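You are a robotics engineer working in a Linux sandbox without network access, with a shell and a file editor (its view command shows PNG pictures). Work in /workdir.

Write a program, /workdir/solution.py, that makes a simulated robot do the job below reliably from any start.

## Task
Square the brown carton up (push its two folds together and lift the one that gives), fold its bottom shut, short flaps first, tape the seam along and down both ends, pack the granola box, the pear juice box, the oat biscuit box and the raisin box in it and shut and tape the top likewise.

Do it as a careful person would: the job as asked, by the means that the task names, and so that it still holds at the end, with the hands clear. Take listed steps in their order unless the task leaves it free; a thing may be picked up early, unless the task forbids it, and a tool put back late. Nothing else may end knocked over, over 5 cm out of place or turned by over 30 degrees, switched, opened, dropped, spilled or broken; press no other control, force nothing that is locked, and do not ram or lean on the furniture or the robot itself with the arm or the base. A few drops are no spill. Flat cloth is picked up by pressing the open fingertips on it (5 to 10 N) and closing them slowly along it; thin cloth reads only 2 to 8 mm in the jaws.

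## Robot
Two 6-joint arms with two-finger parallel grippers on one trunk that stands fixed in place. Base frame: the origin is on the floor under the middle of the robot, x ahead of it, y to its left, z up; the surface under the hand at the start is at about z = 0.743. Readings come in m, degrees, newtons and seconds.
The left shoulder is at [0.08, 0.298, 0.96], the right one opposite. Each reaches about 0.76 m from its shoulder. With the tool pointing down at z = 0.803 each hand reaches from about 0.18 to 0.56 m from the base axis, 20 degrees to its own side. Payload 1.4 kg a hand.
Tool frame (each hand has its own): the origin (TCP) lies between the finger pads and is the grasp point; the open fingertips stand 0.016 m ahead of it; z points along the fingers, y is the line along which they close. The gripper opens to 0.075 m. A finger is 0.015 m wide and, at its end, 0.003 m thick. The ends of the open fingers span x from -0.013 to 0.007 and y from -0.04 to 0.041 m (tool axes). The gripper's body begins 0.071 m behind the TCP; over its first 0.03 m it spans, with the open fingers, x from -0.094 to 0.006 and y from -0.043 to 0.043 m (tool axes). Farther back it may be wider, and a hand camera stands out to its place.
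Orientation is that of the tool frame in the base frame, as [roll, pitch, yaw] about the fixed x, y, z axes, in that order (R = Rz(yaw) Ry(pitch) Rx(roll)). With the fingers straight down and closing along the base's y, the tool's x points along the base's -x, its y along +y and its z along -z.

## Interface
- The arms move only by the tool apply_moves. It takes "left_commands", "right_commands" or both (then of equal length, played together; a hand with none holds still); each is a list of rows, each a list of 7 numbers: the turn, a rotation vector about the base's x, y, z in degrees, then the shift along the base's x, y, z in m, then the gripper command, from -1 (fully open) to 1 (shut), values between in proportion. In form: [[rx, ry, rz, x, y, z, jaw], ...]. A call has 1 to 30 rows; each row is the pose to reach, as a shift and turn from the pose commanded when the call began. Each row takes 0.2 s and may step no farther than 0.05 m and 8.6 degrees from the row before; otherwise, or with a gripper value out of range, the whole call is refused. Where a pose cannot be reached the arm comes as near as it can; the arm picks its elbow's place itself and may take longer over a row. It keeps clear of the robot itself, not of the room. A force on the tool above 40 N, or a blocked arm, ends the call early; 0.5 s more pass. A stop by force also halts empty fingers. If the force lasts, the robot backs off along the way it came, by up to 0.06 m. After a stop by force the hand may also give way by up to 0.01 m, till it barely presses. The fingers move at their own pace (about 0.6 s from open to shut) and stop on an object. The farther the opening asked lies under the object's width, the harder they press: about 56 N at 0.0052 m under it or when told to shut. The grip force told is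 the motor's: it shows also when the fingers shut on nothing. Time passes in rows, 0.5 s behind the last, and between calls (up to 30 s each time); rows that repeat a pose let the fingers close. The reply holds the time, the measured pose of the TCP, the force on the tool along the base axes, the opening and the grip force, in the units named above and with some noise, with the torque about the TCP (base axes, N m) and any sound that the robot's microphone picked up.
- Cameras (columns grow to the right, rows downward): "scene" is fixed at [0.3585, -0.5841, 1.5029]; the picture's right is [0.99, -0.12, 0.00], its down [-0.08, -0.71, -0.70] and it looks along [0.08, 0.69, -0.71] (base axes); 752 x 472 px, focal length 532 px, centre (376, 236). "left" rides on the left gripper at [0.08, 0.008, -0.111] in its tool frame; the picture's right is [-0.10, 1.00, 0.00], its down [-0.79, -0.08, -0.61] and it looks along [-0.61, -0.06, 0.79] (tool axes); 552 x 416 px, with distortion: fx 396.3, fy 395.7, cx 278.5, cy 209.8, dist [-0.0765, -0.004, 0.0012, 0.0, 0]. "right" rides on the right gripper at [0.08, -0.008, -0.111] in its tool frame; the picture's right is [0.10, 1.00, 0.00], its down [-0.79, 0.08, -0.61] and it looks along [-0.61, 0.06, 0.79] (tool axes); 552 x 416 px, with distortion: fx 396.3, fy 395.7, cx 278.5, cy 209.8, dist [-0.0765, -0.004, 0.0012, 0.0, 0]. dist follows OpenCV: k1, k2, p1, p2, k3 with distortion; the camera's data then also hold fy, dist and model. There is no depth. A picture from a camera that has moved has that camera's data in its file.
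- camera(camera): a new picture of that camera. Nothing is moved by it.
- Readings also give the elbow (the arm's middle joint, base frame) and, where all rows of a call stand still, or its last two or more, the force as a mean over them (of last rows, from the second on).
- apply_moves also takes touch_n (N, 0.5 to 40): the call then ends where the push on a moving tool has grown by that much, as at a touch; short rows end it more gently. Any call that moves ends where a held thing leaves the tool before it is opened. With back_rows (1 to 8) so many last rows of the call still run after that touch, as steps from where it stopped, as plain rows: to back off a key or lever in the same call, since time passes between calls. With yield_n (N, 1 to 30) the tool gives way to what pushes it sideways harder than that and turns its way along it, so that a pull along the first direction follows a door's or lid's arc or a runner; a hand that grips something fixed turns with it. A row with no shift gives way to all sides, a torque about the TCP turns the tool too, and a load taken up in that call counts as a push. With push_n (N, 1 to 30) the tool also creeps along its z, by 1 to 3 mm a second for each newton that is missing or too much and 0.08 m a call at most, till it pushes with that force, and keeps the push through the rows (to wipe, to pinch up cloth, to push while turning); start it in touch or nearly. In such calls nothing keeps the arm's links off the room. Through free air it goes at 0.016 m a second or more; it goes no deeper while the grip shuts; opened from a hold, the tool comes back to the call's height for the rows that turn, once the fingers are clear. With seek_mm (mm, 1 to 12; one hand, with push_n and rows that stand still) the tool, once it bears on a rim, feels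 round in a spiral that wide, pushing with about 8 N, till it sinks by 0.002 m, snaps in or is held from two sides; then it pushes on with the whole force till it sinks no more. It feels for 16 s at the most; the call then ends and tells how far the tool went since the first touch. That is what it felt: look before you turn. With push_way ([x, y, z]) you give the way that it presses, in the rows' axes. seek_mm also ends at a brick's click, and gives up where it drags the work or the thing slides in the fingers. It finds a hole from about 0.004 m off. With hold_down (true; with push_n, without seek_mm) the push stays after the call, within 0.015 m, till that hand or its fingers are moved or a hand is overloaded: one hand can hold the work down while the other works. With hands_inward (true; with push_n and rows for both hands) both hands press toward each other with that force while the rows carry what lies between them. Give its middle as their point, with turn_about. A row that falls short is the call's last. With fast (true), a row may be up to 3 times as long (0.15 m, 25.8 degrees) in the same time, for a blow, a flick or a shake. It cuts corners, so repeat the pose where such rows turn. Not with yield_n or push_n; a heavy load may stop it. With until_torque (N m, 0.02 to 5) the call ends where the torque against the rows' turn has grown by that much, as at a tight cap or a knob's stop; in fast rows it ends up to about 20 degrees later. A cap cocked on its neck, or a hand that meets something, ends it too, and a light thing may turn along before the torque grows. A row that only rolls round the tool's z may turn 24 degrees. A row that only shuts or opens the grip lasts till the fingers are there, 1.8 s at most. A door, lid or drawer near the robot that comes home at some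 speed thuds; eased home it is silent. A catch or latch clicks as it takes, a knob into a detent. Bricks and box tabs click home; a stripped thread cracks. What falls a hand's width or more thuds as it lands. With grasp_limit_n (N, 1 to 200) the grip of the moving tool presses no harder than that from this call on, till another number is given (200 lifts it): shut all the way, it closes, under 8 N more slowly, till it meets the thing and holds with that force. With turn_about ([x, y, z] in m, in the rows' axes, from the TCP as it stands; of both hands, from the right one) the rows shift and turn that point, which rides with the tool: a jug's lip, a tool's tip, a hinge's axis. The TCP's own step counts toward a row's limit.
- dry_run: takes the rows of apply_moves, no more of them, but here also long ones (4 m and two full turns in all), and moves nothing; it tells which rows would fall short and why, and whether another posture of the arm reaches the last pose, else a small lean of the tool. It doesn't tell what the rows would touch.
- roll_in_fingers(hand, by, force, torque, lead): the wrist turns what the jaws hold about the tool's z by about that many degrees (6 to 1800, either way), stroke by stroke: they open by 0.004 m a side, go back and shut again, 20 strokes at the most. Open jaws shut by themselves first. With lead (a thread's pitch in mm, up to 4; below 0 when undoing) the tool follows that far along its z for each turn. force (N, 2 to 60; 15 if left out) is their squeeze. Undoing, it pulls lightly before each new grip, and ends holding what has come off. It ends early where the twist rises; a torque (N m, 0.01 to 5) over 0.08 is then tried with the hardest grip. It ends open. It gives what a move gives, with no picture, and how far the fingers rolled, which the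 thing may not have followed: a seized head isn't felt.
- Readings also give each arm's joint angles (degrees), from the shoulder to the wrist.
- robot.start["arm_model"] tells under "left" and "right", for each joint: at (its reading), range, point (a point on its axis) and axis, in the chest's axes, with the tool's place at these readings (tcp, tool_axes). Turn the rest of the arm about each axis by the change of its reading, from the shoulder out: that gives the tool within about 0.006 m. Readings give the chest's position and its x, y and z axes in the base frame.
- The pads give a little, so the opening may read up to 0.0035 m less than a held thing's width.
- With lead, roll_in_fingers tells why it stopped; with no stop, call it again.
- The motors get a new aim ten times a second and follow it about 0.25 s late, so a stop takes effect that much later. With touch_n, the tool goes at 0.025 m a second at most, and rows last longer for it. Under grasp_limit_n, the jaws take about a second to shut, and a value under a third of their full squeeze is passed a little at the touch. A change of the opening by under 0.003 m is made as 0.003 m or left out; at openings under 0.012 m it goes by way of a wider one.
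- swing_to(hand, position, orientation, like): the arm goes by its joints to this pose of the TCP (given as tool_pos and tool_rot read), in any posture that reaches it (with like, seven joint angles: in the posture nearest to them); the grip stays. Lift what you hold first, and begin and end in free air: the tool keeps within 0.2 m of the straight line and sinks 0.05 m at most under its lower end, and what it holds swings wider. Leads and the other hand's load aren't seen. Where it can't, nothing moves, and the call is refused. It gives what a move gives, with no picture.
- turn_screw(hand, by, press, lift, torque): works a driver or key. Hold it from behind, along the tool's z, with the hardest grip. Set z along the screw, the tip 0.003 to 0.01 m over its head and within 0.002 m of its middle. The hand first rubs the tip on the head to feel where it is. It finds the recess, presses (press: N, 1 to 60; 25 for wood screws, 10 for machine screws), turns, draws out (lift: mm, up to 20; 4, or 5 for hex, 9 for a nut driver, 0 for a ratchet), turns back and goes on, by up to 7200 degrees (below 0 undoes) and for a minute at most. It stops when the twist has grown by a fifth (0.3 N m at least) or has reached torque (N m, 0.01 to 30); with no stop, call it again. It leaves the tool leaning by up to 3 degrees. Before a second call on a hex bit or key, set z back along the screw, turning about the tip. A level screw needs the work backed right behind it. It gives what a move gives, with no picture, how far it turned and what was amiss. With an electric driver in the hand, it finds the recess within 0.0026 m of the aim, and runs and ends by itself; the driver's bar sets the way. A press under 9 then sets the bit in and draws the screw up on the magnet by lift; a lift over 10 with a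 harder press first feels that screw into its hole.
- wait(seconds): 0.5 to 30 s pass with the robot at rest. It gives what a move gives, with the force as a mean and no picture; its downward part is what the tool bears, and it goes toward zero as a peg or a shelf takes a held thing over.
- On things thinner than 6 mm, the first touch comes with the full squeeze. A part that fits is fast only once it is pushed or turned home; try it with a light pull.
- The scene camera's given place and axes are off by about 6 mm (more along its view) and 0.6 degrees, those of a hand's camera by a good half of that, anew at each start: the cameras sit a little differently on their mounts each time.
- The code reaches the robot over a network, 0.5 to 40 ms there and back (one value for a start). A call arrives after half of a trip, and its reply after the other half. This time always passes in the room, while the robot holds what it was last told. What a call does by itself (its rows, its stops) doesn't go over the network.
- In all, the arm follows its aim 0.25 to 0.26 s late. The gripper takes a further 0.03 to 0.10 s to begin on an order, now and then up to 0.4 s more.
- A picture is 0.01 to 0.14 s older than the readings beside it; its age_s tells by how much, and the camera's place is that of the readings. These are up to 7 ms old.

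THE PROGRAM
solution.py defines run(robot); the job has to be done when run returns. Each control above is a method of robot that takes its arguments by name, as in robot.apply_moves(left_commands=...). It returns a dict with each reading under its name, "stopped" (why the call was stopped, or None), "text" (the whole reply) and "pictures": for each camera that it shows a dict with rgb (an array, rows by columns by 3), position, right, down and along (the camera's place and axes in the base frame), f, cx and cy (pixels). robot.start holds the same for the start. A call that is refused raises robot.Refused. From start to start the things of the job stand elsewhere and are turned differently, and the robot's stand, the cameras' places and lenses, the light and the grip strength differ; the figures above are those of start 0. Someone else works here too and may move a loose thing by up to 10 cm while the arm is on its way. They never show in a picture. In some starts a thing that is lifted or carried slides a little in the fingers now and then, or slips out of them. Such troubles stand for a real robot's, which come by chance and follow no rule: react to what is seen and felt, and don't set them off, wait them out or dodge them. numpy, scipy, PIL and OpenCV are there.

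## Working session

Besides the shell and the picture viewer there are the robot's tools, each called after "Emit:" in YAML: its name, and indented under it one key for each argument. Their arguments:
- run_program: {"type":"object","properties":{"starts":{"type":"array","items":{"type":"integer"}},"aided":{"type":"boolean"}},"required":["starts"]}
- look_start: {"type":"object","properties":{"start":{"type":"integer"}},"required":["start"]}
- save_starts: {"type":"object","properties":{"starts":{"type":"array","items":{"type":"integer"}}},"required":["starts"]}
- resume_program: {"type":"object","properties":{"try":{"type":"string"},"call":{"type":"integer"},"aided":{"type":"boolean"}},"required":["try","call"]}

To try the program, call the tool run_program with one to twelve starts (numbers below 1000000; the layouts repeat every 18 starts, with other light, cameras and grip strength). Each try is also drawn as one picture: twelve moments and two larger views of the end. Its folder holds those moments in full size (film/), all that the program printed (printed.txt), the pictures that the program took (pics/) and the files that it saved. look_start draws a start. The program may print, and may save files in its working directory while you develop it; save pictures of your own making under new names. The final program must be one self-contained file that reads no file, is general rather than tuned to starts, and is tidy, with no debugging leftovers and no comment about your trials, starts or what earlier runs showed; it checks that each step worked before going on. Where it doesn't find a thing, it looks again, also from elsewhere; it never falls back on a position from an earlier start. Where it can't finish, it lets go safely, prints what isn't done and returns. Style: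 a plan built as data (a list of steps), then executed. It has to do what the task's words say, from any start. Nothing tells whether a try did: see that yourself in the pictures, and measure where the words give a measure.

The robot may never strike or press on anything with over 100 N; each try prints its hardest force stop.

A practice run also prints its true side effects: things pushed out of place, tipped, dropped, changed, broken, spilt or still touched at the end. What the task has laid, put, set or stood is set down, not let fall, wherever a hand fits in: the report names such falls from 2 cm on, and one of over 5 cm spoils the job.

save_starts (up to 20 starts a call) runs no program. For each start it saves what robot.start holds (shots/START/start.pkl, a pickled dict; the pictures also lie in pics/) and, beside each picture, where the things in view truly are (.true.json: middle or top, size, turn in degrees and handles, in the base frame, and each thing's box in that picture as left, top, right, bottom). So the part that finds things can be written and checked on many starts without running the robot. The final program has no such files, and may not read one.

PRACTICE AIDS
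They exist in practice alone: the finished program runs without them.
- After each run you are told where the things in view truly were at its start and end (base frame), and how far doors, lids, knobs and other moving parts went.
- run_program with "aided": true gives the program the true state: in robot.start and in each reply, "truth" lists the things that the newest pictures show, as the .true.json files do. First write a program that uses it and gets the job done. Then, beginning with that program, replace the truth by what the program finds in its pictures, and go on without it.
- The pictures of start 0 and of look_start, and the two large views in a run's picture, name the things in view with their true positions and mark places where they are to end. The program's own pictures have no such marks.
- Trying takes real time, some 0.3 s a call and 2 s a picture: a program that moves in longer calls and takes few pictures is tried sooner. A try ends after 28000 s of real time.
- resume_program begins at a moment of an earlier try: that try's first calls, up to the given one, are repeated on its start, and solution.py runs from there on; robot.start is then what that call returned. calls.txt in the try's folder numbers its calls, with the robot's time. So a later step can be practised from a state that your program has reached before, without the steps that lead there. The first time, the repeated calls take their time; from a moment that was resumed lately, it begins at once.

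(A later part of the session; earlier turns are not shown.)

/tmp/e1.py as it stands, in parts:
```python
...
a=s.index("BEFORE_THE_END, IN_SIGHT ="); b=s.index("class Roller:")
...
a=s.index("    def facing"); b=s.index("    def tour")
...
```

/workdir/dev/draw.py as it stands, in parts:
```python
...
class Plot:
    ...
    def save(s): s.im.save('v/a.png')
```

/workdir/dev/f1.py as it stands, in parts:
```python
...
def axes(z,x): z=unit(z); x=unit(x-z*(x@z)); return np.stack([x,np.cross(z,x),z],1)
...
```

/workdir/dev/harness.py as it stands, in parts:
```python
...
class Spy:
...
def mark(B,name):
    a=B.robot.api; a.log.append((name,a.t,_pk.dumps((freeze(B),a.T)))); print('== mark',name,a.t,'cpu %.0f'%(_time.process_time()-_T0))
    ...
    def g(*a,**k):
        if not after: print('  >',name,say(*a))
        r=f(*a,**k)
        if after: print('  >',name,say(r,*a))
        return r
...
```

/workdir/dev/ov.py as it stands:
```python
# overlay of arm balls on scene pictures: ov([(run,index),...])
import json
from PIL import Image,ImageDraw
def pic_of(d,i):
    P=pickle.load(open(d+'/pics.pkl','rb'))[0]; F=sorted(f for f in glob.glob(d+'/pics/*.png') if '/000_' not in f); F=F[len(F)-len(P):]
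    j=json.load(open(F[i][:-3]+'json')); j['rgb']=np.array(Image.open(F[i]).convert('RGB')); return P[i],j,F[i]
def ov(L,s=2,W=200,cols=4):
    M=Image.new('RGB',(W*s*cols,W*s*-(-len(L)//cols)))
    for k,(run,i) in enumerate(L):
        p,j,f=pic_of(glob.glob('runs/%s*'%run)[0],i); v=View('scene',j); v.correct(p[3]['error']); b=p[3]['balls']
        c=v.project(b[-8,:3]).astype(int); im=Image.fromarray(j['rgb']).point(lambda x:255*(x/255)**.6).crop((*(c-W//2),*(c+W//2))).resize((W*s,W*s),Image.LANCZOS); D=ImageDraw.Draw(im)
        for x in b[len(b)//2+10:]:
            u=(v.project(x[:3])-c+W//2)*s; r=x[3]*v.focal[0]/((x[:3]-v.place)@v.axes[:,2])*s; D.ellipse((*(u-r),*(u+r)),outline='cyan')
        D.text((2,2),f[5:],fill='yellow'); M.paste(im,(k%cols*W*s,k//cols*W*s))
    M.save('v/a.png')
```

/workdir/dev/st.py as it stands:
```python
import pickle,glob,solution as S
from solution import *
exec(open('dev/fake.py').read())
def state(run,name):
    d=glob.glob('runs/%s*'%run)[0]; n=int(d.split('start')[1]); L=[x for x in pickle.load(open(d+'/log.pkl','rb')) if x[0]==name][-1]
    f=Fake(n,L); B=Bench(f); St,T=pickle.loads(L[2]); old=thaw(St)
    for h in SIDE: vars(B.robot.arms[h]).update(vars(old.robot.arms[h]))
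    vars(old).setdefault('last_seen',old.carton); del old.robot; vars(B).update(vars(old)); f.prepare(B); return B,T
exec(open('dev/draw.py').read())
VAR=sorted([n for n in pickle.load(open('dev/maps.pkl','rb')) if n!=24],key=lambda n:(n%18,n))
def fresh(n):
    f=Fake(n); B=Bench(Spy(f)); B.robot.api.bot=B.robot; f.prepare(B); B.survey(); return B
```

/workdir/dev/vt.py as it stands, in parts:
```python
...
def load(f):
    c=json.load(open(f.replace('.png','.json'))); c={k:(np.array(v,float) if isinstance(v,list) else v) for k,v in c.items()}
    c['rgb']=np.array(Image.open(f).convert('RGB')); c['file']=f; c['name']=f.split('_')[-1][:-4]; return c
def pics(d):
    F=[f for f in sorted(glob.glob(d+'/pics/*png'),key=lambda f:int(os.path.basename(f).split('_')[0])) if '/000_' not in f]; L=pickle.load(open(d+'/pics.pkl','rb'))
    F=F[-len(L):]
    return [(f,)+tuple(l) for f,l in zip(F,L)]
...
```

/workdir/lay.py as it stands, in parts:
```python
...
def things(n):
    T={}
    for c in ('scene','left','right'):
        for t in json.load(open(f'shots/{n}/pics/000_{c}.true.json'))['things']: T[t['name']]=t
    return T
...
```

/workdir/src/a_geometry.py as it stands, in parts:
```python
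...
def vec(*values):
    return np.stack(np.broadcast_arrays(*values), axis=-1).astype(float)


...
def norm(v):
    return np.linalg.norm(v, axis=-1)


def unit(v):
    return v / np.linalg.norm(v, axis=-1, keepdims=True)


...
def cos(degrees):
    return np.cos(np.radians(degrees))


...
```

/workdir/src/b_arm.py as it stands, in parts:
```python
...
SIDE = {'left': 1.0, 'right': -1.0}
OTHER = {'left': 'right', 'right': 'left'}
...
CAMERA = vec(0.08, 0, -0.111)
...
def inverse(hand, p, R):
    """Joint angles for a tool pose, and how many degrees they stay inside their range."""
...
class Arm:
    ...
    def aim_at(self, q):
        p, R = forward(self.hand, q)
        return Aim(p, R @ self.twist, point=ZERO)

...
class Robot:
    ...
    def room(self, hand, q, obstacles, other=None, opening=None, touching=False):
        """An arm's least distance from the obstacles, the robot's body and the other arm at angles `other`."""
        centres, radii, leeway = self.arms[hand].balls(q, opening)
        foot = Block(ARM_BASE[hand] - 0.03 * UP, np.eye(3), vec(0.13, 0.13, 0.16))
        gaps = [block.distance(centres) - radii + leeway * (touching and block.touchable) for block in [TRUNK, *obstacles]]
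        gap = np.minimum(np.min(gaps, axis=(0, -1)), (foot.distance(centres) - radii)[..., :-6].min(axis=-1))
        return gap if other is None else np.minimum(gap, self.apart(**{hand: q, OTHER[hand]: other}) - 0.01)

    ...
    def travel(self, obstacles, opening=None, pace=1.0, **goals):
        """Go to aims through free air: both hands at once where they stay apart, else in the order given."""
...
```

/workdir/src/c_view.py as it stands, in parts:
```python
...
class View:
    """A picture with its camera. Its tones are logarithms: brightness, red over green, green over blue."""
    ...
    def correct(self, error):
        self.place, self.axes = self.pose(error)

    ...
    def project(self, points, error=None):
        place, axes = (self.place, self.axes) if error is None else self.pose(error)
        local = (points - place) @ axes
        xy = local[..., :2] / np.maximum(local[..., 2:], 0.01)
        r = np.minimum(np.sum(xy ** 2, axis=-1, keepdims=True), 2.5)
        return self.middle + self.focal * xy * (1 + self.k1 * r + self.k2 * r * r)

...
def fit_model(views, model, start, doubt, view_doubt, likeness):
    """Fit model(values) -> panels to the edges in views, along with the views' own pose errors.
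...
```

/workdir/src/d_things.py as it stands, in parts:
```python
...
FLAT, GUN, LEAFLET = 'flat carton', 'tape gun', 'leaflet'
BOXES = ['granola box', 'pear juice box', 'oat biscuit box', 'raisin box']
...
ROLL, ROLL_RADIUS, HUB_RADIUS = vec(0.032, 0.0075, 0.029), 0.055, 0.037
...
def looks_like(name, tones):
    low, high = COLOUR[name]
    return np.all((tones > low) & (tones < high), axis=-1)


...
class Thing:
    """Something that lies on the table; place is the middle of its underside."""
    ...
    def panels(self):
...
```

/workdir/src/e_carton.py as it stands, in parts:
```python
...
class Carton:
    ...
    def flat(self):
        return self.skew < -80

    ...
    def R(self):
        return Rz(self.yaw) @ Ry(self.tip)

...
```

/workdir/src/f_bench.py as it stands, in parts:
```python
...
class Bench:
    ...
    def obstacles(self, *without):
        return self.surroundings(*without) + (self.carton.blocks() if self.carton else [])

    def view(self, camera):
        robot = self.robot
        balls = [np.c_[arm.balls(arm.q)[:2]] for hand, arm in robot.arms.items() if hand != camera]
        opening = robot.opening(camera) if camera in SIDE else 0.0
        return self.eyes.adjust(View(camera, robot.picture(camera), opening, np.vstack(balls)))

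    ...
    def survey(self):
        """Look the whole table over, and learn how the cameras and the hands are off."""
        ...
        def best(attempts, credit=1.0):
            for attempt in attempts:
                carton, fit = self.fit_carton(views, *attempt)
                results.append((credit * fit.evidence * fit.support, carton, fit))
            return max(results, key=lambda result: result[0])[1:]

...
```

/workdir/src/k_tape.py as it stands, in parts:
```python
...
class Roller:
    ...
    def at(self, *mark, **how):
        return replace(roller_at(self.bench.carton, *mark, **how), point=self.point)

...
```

```bash
cd /workdir && cat > dev/spots.py <<'EOF'
# dataset of close looks: (dir, index of hand picture, name)
exec(open('dev/st.py').read()); exec(open('dev/ov.py').read())
def view_of(d,i):
    p,j,f=pic_of(d,i); m=p[3]; v=View(p[0],j,m['op'],m['balls']); v.tones-=m['white']; v.correct(m['error']); v.rgb=j['rgb']; v.truth=p[2]; v.meta=m; v.t=p[1]; return v
def true_thing(T,name,z):
    x=T[{GUN:'red tape gun'}.get(name,name)]; return Thing(name,vec(*x['centre'][:2],z),x['yaw'])
def draw(v,sets,scale=1):
    im=Image.fromarray(v.rgb).point(lambda x:255*(x/255)**.8); im=im.resize((im.width*scale,im.height*scale)); D=ImageDraw.Draw(im)
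    for P,c in sets:
        for q in v.project(P): D.polygon([tuple((u+.5)*scale) for u in q],outline=c)
    return im
EOF
python3 - <<'EOF'
exec(open('dev/spots.py').read())
d='runs/090_start3'; P=pickle.load(open(d+'/pics.pkl','rb'))[0]
print([(i,p[0][0],round(p[1])) for i,p in enumerate(P)][18:50])
EOF
```

```text
[(18, 'r', 36), (19, 's', 36), (20, 'r', 50), (21, 's', 50), (22, 'l', 54), (23, 's', 54), (24, 'l', 81), (25, 's', 81), (26, 'l', 90), (27, 'r', 90), (28, 's', 90), (29, 'l', 97), (30, 's', 97), (31, 'l', 105), (32, 'r', 105), (33, 's', 105), (34, 'r', 113), (35, 's', 113), (36, 'l', 126), (37, 'r', 126), (38, 's', 126), (39, 'l', 133), (40, 's', 133), (41, 'l', 142), (42, 'r', 142), (43, 's', 142), (44, 'l', 149), (45, 's', 149), (46, 'l', 157), (47, 'r', 157), (48, 's', 157), (49, 'r', 165)]
```

```bash
cd /workdir && python3 - <<'EOF'
exec(open('dev/spots.py').read())
d='runs/090_start3'; M=Image.new('RGB',(552*3,416*2))
for k,i in enumerate((22,24,29,23,25,30)):
    v=view_of(d,i); T=v.truth; z=[x['foot_top_z'][0] for n,x in T.items() if 'box' in n][0]
    im=draw(v,[(true_thing(T,n,z).panels(),'cyan') for n in BOXES if n in T])
    if im.width>552: im=im.crop((100,28,652,444))
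    M.paste(im,(k%3*552,k//3*416))
M.save('v/a.png')
EOF
```

```text
(no output)
```

View /workdir/v/a.png

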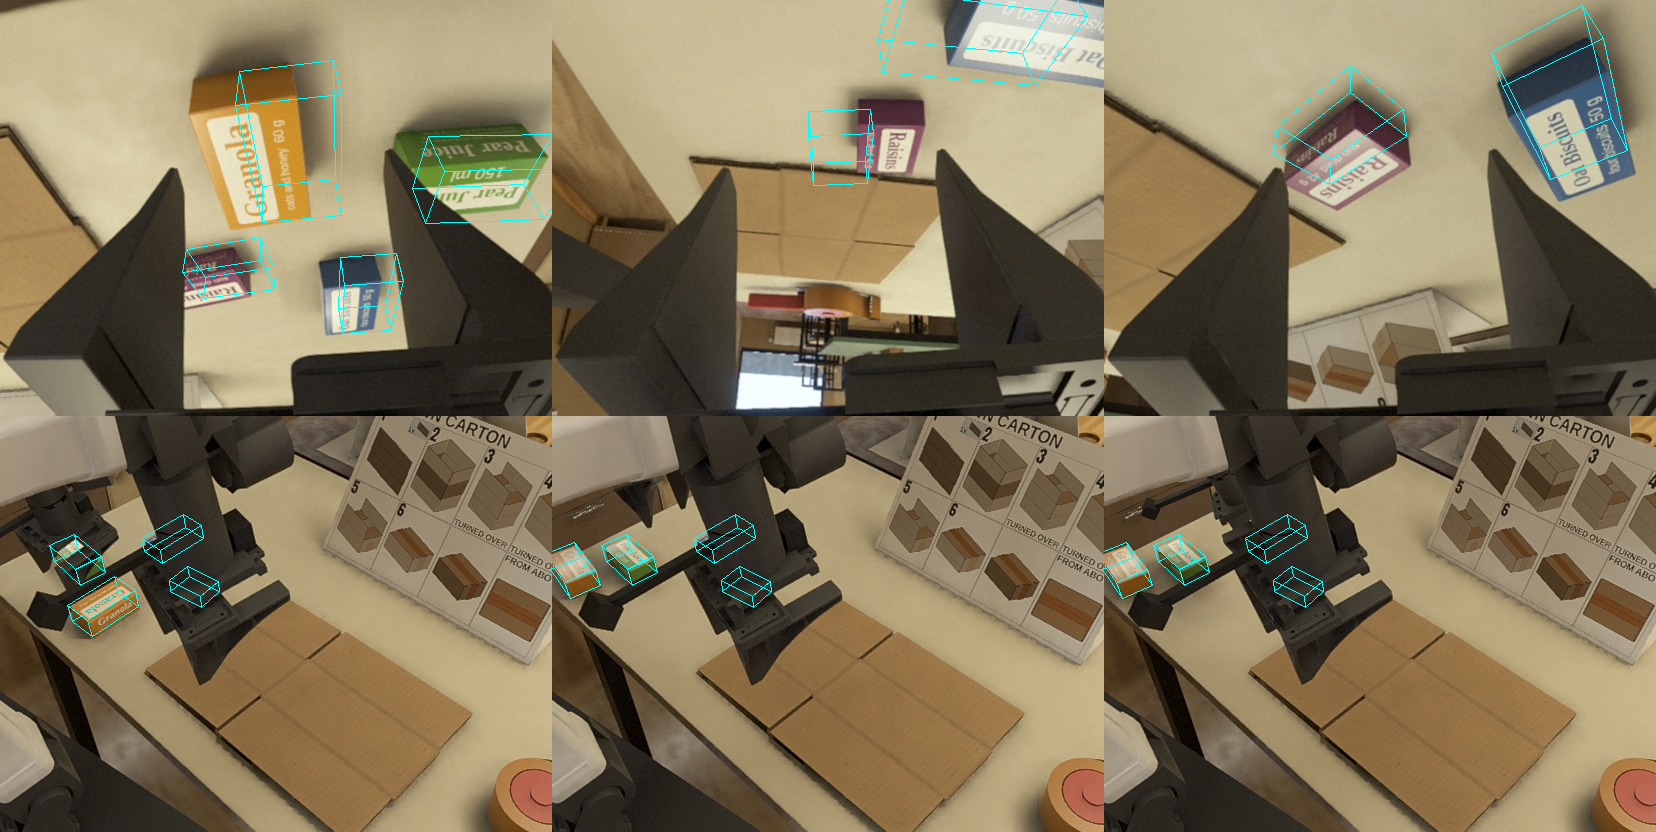

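```bash
cd /workdir && cat >> dev/spots.py <<'EOF'
def raw_view(d,i):
    p,j,f=pic_of(d,i); m=p[3]; v=View(p[0],j,m['op'],m['balls']); v.tones-=m['white']; v.rgb=j['rgb']; v.truth=p[2]; v.meta=m; v.t=p[1]; v.j=j; return v
CAMAX=np.array([[-0.10, -0.79, -0.61], [1.0, -0.08, -0.06], [0.0, -0.61, 0.79]])
def q_of(v):
    h=v.camera; A=CAMAX*(vec(1, SIDE[h], 1)[:, None] * vec(SIDE[h], 1, 1)); U,_,W=np.linalg.svd(v.axes@A.T); R=U@W
    return inverse(h,v.place-R@vec(.08,.008*SIDE[h],-.111),R)[0]
def true_error(v,z):
    th=[true_thing(v.truth,n,z) for n in BOXES if n in v.truth and abs(v.truth[n]['foot_top_z'][0]-z)<.002]
    if 'red tape gun' in v.truth and abs(v.truth['red tape gun']['foot_top_z'][0]-z)<.004: th.append(true_thing(v.truth,GUN,z))
    if len(th)<2: return None
    P=np.concatenate([t.panels() for t in th]); best=None
    for a,b in itertools.product((-5,0,5),(-5,0,5)):
        w=copy.copy(v); e0=v.meta['error']+vec(a,b,0,0,0,0); w.correct(e0)
        f=fit_model([w],lambda x:P,np.zeros(1),[1e-4],np.diag(np.repeat((3,.003),3)),lambda tones: ~looks_like('table', np.maximum(tones, (-0.4, -9, -9))))
        if best is None or f.evidence*f.support>best[0]: best=(f.evidence*f.support,e0+f.errors[0],f)
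    return best[1:]
EOF
python3 - <<'EOF'
exec(open('dev/spots.py').read())
np.set_printoptions(precision=1,suppress=True)
d='runs/090_start3'; P=pickle.load(open(d+'/pics.pkl','rb'))[0]; z=[x['foot_top_z'][0] for n,x in P[2][2].items() if 'box' in n][0]
for h in SIDE:
  for i,p in enumerate(P[:50]):
    if p[0]==h:
        v=raw_view(d,i); r=true_error(v,z)
        if r: print(i,h[0],q_of(v).round(),'rot',r[0][:3],'sh',r[0][3:]*1000,'%.2f/%d'%(r[1].support,r[1].evidence),'learnt',v.meta['error'][:3])
EOF
```

```text
0 l [ 52.  -8. 104.  85.   0.   0.] rot [-5. -5.  0.] sh [0. 0. 0.] 0.00/0 learnt [0. 0. 0.]
3 l [ 22. -10. 105.  85.   1.  -1.] rot [ 4.7 -1.7 -2.1] sh [-0.4  0.2 -0.5] 0.86/12 learnt [0. 0. 0.]
5 l [ -8. -10. 105.  86.   1.  -1.] rot [ 5.3 -0.2 -2.9] sh [-0.1  0.7 -1.3] 0.77/28 learnt [0. 0. 0.]
7 l [-33.  -9. 105.  86.   1.  -1.] rot [ 4.9  2.  -0.7] sh [0.4 0.1 0.1] 0.78/4 learnt [0. 0. 0.]
9 l [-58.  -8. 103.  85.   1.  -1.] rot [ 6.9  1.9 -3. ] sh [ 0.6 -1.1 -0.8] 0.88/25 learnt [0. 0. 0.]
12 l [ 16.  -9. 105.  62.   1.  -0.] rot [ 6.8 -1.2 -2.3] sh [-0.5 -0.1 -0.4] 0.91/9 learnt [0. 0. 0.]
14 l [-19.  -9. 105.  62.   0.  -1.] rot [ 6.3  0.5 -1.8] sh [ 1.9 -4.3 -1.4] 0.80/54 learnt [0. 0. 0.]
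16 l [-41.  -9. 104.  85.   1.  -1.] rot [ 5.1  2.5 -1.4] sh [-0.2  0.1  0.5] 0.73/8 learnt [0. 0. 0.]
22 l [-47.  32.  89.  46. -10. -35.] rot [6.7 2.  1.4] sh [17.8 -2.   6.2] 0.79/67 learnt [ 6.1  0.2 -2.5]
24 l [-23.  57.  43.  65.  27.  62.] rot [ 3.4 -8.5 -8.8] sh [-4.6  2.1  1.3] 0.63/19 learnt [ 6.1  0.2 -2.5]
26 l [-60. -16.  79.  85.  -0.   0.] rot [ 7.8  1.  -2.2] sh [-0.  -0.4 -0.7] 0.77/20 learnt [ 6.1  0.2 -2.5]
29 l [-37.  55.  52.  47.  -1.   3.] rot [ 8.  -1.4 -2.8] sh [ -3.1 -12.3  -5.5] 0.73/37 learnt [ 6.1  0.2 -2.5]
31 l [-60. -15.  78.  85.   0.  -1.] rot [ 7.8  1.5 -2.1] sh [-0.2 -0.6 -1.1] 0.78/21 learnt [ 6.1  0.2 -2.5]
36 l [-60. -15.  78.  85.   0.  -0.] rot [ 8.   1.3 -2.2] sh [-0.6 -0.7 -1. ] 0.77/20 learnt [ 6.1  0.2 -2.5]
39 l [-22.  62.  43.  58.  37.  65.] rot [ 4.2 -0.5 -5.5] sh [ 0.1 -0.8 -1.3] 0.34/12 learnt [ 6.1  0.2 -2.5]
41 l [-60. -15.  79.  85.   0.   0.] rot [ 7.7  1.2 -2. ] sh [-0.6 -0.7 -1. ] 0.78/20 learnt [ 6.1  0.2 -2.5]
44 l [-45.  56.  53.  49. -21. -37.] rot [7.5 3.2 2.5] sh [ 4.4 -8.  -1.3] 0.61/34 learnt [ 6.1  0.2 -2.5]
46 l [-60. -16.  79.  85.   0.  -0.] rot [ 8.1  1.3 -1.8] sh [-0.3 -0.1 -0.4] 0.82/22 learnt [ 6.1  0.2 -2.5]
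1 r [ 46.  -8. 104.  85.  -0.   0.] rot [-2.7 -2.4  1.7] sh [ 2.5  0.5 -1.3] 0.81/29 learnt [0. 0. 0.]
4 r [ 16.  -8. 104.  85.   0.  -0.] rot [-2.8 -2.   1.6] sh [-0.   1.5 -1.5] 0.72/25 learnt [0. 0. 0.]
6 r [-19.  -9. 104.  85.   1.   0.] rot [-2.  -2.1  3. ] sh [-0.8 -0.1  0.5] 0.69/11 learnt [0. 0. 0.]
8 r [-54. -10. 104.  85.   1.  -0.] rot [-5. -5.  0.] sh [0. 0. 0.] 0.00/0 learnt [0. 0. 0.]
10 r [-84. -10. 105.  86.   1.  -0.] rot [-5. -5.  0.] sh [0. 0. 0.] 0.00/0 learnt [0. 0. 0.]
13 r [-53.  -8. 104.  62.   1.  -1.] rot [-2.8 -4.2  2.4] sh [-0.2 -1.2 -1.8] 0.75/39 learnt [0. 0. 0.]
15 r [ -8.  -8. 103.  62.   0.  -1.] rot [-3.4 -1.7  1.1] sh [-0.7  1.  -1. ] 0.67/19 learnt [0. 0. 0.]
17 r [ 31.  -9. 103.  85.  -0.  -1.] rot [-2.7 -2.2  1.8] sh [ 1.2  0.2 -3.1] 0.71/17 learnt [0. 0. 0.]
18 r [19. 50. 53. 61. -1. -4.] rot [-1.2 -1.4  2.2] sh [ 0.7  6.  -9.6] 0.79/35 learnt [-2.4 -3.2  2.1]
20 r [29. 49. 53. 61. -1. -3.] rot [-1.2 -3.   1.5] sh [ 4.1  5.6 -5.4] 0.75/46 learnt [-2.4 -3.2  2.1]
27 r [-11. -15. 102.  85.  -0.  -0.] rot [-1.7 -2.4  3. ] sh [-0.4  2.  -1.7] 0.75/16 learnt [-2.4 -3.2  2.1]
32 r [-11. -15. 102.  85.  -0.  -0.] rot [-1.7 -2.5  3. ] sh [-0.4  2.  -1.7] 0.76/16 learnt [-2.4 -3.2  2.1]
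34 r [21. 55. 50. 68. -1. -4.] rot [-1.7 -3.6  1.4] sh [ 4.5  4.1 -8.5] 0.76/30 learnt [-2.4 -3.2  2.1]
37 r [-11. -15. 102.  85.   0.  -0.] rot [-1.4 -2.2  3.3] sh [-1.4  2.6 -1.5] 0.77/15 learnt [-2.4 -3.2  2.1]
42 r [-11. -15. 102.  85.  -0.  -0.] rot [-1.7 -2.5  3.1] sh [-0.4  2.  -1.7] 0.75/16 learnt [-2.4 -3.2  2.1]
47 r [-11. -15. 102.  85.  -0.   0.] rot [-1.9 -2.4  2.9] sh [-0.9  2.  -1.4] 0.75/16 learnt [-2.4 -3.2  2.1]
49 r [20. 53. 54. 66. -1. -3.] rot [-1.1 -2.3  2.8] sh [ 0.5  4.2 -8.9] 0.74/25 learnt [-2.4 -3.2  2.1]
```

```bash
cd /workdir && python3 - <<'EOF'
import pickle
P=pickle.load(open('runs/090_start3/pics.pkl','rb'))[0]
for n,x in P[24][2].items(): print(x)
EOF
```

```text
{'name': 'brown carton', 'centre': [0.467, -0.284, 0.746], 'size': [0.24, 0.101, 0.004], 'yaw': -100.0, 'tilt': 0, 'foot_top_z': [0.744, 0.747]}
{'name': 'granola box', 'centre': [0.398, 0.181, 0.762], 'size': [0.095, 0.055, 0.036], 'yaw': -109.0, 'tilt': 0, 'foot_top_z': [0.744, 0.78]}
{'name': 'brown carton inside', 'top': [0.423, -0.276, 0.832], 'size': [0.228, 0.158], 'yaw': -100.0}
{'name': 'pear juice box', 'centre': [0.474, 0.119, 0.762], 'size': [0.09, 0.05, 0.036], 'yaw': -103.0, 'tilt': 0, 'foot_top_z': [0.744, 0.78]}
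{'name': 'oat biscuit box', 'centre': [0.619, 0.02, 0.759], 'size': [0.1, 0.052, 0.03], 'yaw': 171.0, 'tilt': 0, 'foot_top_z': [0.744, 0.774]}
{'name': 'raisin box', 'centre': [0.539, -0.097, 0.756], 'size': [0.07, 0.048, 0.024], 'yaw': -91.0, 'tilt': 0, 'foot_top_z': [0.744, 0.768]}
{'name': 'brown carton back bottom flap', 'centre': [0.345, -0.435, 0.755], 'handles': [[0.304, -0.468, 0.755]], 'moves': 'turns', 'axis': [-0.17, -0.99, 0.0], 'pivot': [0.388, -0.443, 0.755], 'now': 0.0, 'shut_open': [90.0, 0.0]}
{'name': 'brown carton left wall', 'centre': [0.473, -0.249, 0.753], 'moves': 'turns', 'axis': [-0.99, 0.17, 0.0], 'pivot': [0.458, -0.333, 0.754], 'now': 2.0, 'shut_open': [90.0, 0.0]}
{'name': 'brown carton right bottom flap', 'centre': [0.343, -0.471, 0.749], 'handles': [[0.313, -0.438, 0.748]], 'moves': 'turns', 'axis': [0.17, 0.98, -0.03], 'pivot': [0.385, -0.478, 0.749], 'now': -0.0, 'shut_open': [90.0, 0.0]}
{'name': 'brown carton left bottom flap', 'centre': [0.384, -0.234, 0.753], 'handles': [[0.345, -0.255, 0.753]], 'moves': 'turns', 'axis': [-0.17, -0.98, 0.03], 'pivot': [0.427, -0.241, 0.753], 'now': 0.0, 'shut_open': [90.0, 0.0]}
{'name': 'brown carton left top flap', 'centre': [0.561, -0.265, 0.753], 'handles': [[0.596, -0.271, 0.753]], 'moves': 'turns', 'axis': [0.17, 0.98, -0.03], 'pivot': [0.519, -0.257, 0.753], 'now': 0.0, 'shut_open': [90.0, 0.0]}
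{'name': 'brown carton front bottom flap', 'centre': [0.374, -0.268, 0.746], 'handles': [[0.347, -0.224, 0.746]], 'moves': 'turns', 'axis': [0.17, 0.99, 0.0], 'pivot': [0.417, -0.275, 0.746], 'now': 0.0, 'shut_open': [90.0, 0.0]}
{'name': 'brown carton back wall', 'centre': [0.438, -0.451, 0.755], 'moves': 'turns', 'axis': [-0.99, 0.17, 0.0], 'pivot': [0.417, -0.57, 0.754], 'now': 178.0, 'shut_open': [90.0, 0.0]}
{'name': 'brown carton right wall', 'centre': [0.431, -0.486, 0.749], 'moves': 'turns', 'axis': [-0.99, 0.17, 0.0], 'pivot': [0.446, -0.402, 0.747], 'now': 2.0, 'shut_open': [90.0, 0.0]}
{'name': 'brown carton front top flap', 'centre': [0.559, -0.3, 0.746], 'handles': [[0.593, -0.306, 0.746]], 'moves': 'turns', 'axis': [-0.17, -0.99, 0.0], 'pivot': [0.517, -0.293, 0.746], 'now': 0.0, 'shut_open': [90.0, 0.0]}
{'name': 'brown carton back top flap', 'centre': [0.53, -0.468, 0.755], 'handles': [[0.564, -0.474, 0.755]], 'moves': 'turns', 'axis': [0.17, 0.99, 0.0], 'pivot': [0.487, -0.46, 0.755], 'now': 0.0, 'shut_open': [90.0, 0.0]}
```

```bash
cd /workdir && cat mk.py; cat dev/p.py; cat dev/probe.py | head -30; cat dev/sv.py; cat dev/all.py
```

```text
import sys,pickle,glob,json,zlib,os,numpy as np
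# [UNTIL=mark] mk.py exp START | mk.py exp runNo[_startN] markName  -> solution.py (experiment) + offline reach check; prints the call to resume from
s=''.join(open(f).read() for f in sorted(glob.glob('src/[a-y]_*.py')))+open('dev/harness.py').read()+''.join(open('dev/%s.py'%e).read() for e in sys.argv[1].split(','))
L=None
if len(sys.argv)>3:
    d=glob.glob('runs/%s*'%sys.argv[2])[0]; n=int(d.split('start')[1])
    L=[x for x in pickle.load(open(d+'/log.pkl','rb')) if x[0]==sys.argv[3]][-1]
    c=[l.split() for l in open(d+'/calls.txt') if l[0].isdigit()]
    print(d,[x[0] for x in c if abs(float(x[1])-L[1])<0.11 and x[3]!='camera'])
    s+='\nSTATE=%r\n'%((os.environ.get('AS',L[0]),zlib.compress(L[2])),)
else: n=int(sys.argv[2])
if os.environ.get('UNTIL'): s+='\nUNTIL=%r\n'%os.environ['UNTIL']
open('solution.py','w').write(s)
if os.environ.get('NOFAKE'): sys.exit()
import solution as S
exec(open('dev/fake.py').read())
S.run(Fake(n,L))
def run(robot):
    open('out.txt','w').write(robot.start['text'])
    for c in ('scene','left','right'): robot.camera(camera=c)
# python3 dev/sv.py [run_start ...] : offline survey on saved tours -> errors, v/a.png, dev/tours.pkl
import sys,os,io,contextlib,multiprocessing as mp
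os.environ['OMP_NUM_THREADS']=os.environ['OPENBLAS_NUM_THREADS']='1'
exec(open('dev/st.py').read()); exec(open('dev/ov.py').read())
def tours():
    o={}
    for d in sorted(glob.glob('runs/*')):
        if os.path.exists(d+'/pics.pkl') and os.path.exists(d+'/out.txt') and ('mark survey' in open(d+'/out.txt').read() or 'look the table over' in open(d+'/out.txt').read()) and d[5:8]>='047': o[int(d.split('start')[1])]=d
    return list(o.values())
def tour_of(d):
    V=[];T={}
    for i in range(14 if d[5:8]<='088' else 18):
        p,j,f=pic_of(d,i); V.append(View(p[0],j,p[3]['op'],p[3]['balls'])); T.update(p[2])
    return V,T
def one(d):
    V,T=tour_of(d); th,tab=Eyes().survey(V,.74); o=[]
    for n in (*BOXES,GUN,LEAFLET):
        x=T.get({GUN:'red tape gun'}.get(n,n)); t=th.get(n)
        o.append(n[:4]+(' MISSING' if not t else ' ?' if not x else ' %.0f,%.0f,%.0f'%(*(t.place-vec(*x['centre']))[:2]*1000,wrap(t.yaw-x['yaw'],180 if 'box' in n else 360))))
    f=th.get(FLAT)
    if f:
        c=Carton(f.place,wrap(f.yaw+90)); k=truth_of(T,c); o.append('flat %s %.0f'%(((c.centre-k['p'])*1000).round(),wrap(f.yaw-T['brown carton']['yaw'])))
    return d,' | '.join(o),th,tab
if __name__=='__main__' and 'LIB' not in globals():
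    D=['runs/'+a.replace('_','_start') for a in sys.argv[1:]] or tours(); P=Plot(len(D),6,190); M=pickle.load(open('dev/maps.pkl','rb'))
    with mp.Pool(2) as p:
        for i,(d,s,th,tab) in enumerate(p.imap(one,D)):
            print(d[5:],s,'table',tab.size[:2],'%.0f'%heading(tab.R[:,0]),flush=True); n=int(d.split('start')[1])
            if len(th)>=6: M[n]=({k:(t.place,t.yaw) for k,t in th.items()},vars(tab),None)
            B=type('B',(),dict(table=tab,things={k:v for k,v in th.items() if k!=FLAT})); P.cell(i,d[5:]); P.bench(B)
            if FLAT in th: P.block(th[FLAT].blocks()[0],'brown')
    P.save(); pickle.dump(M,open('dev/maps.pkl','wb'))
# python3 dev/all.py [variants] : whole plan on the Fake
import sys,os,io,contextlib,re,multiprocessing as mp
os.environ['V']='100000'; os.environ['OMP_NUM_THREADS']=os.environ['OPENBLAS_NUM_THREADS']='1'
exec(open('dev/st.py').read())
def one(n):
    f=io.StringIO()
    with contextlib.redirect_stdout(f): S.run(Fake(n))
    o=f.getvalue(); open('/tmp/fake%d.txt'%n,'w').write(o); L=o.split('\n')
    bad=[l[:110] for l in L if l and not l.startswith((' ','==','{'))]
    return '%3d %s shifts %d picks %d drags %d | %s'%(n,L[-3][8:],o.count('> plan_shift'),o.count('> pick_up'),o.count('> drag'),' ; '.join(dict.fromkeys(bad)))
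with mp.Pool(2) as p:
    for r in p.imap(one,list(map(int,sys.argv[1:])) or VAR): print(r,flush=True)
```

```bash
cd /workdir && cat > dev/cal.py <<'EOF'
def main(B,done):
    B.survey(); mark(B,'survey'); r=B.robot; g=np.random.default_rng(1); flat=Thing(FLAT,B.carton.place,B.carton.yaw-90)
    for h in SIDE:
        r.travel(B.obstacles(),0.0,**{OTHER[h]:r.arms[OTHER[h]].aim_at(vec(SIDE[OTHER[h]]*60,-15,85,85,0,0))})
        pts=np.array([t.place for t in B.things.values() if t.name in BOXES]*2+[B.things[GUN].at(ROLL)]+[flat.at(vec(x,y,0)) for x in(-.2,.2) for y in (-.13,.13)])
        Q=[]
        while len(Q)<34:
            q=g.uniform(vec(-80,-15,35,-40,-75,-112),vec(80,75,130,84,75,112),(4000,6)); a=r.arms[h].aim_at(q); cam=a.p+a.R@CAMERA
            d=pts[None]-cam[:,None]; ok=(np.sum(unit(d)*(a.R@vec(-.42,0,.907))[:,None],-1)>cos(17))&(norm(d)<.36)
            q=q[(ok.sum(1)>=2)&(a.p[:,2]>B.z+.08)]; q=q[r.room(h,q,B.obstacles(),r.arms[OTHER[h]].q)>.045]; Q+=list(q[:34-len(Q)])
        while Q:
            q=Q.pop(int(np.argmin(norm(np.array(Q)-r.arms[h].q))))
            try: r.travel(B.obstacles(),0.0,**{h:r.arms[h].aim_at(q)}); B.view(h)
            except Failed as e: print(e)
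EOF
python3 mk.py cal 3
```

```text
kinematics ok, cpu 1
```

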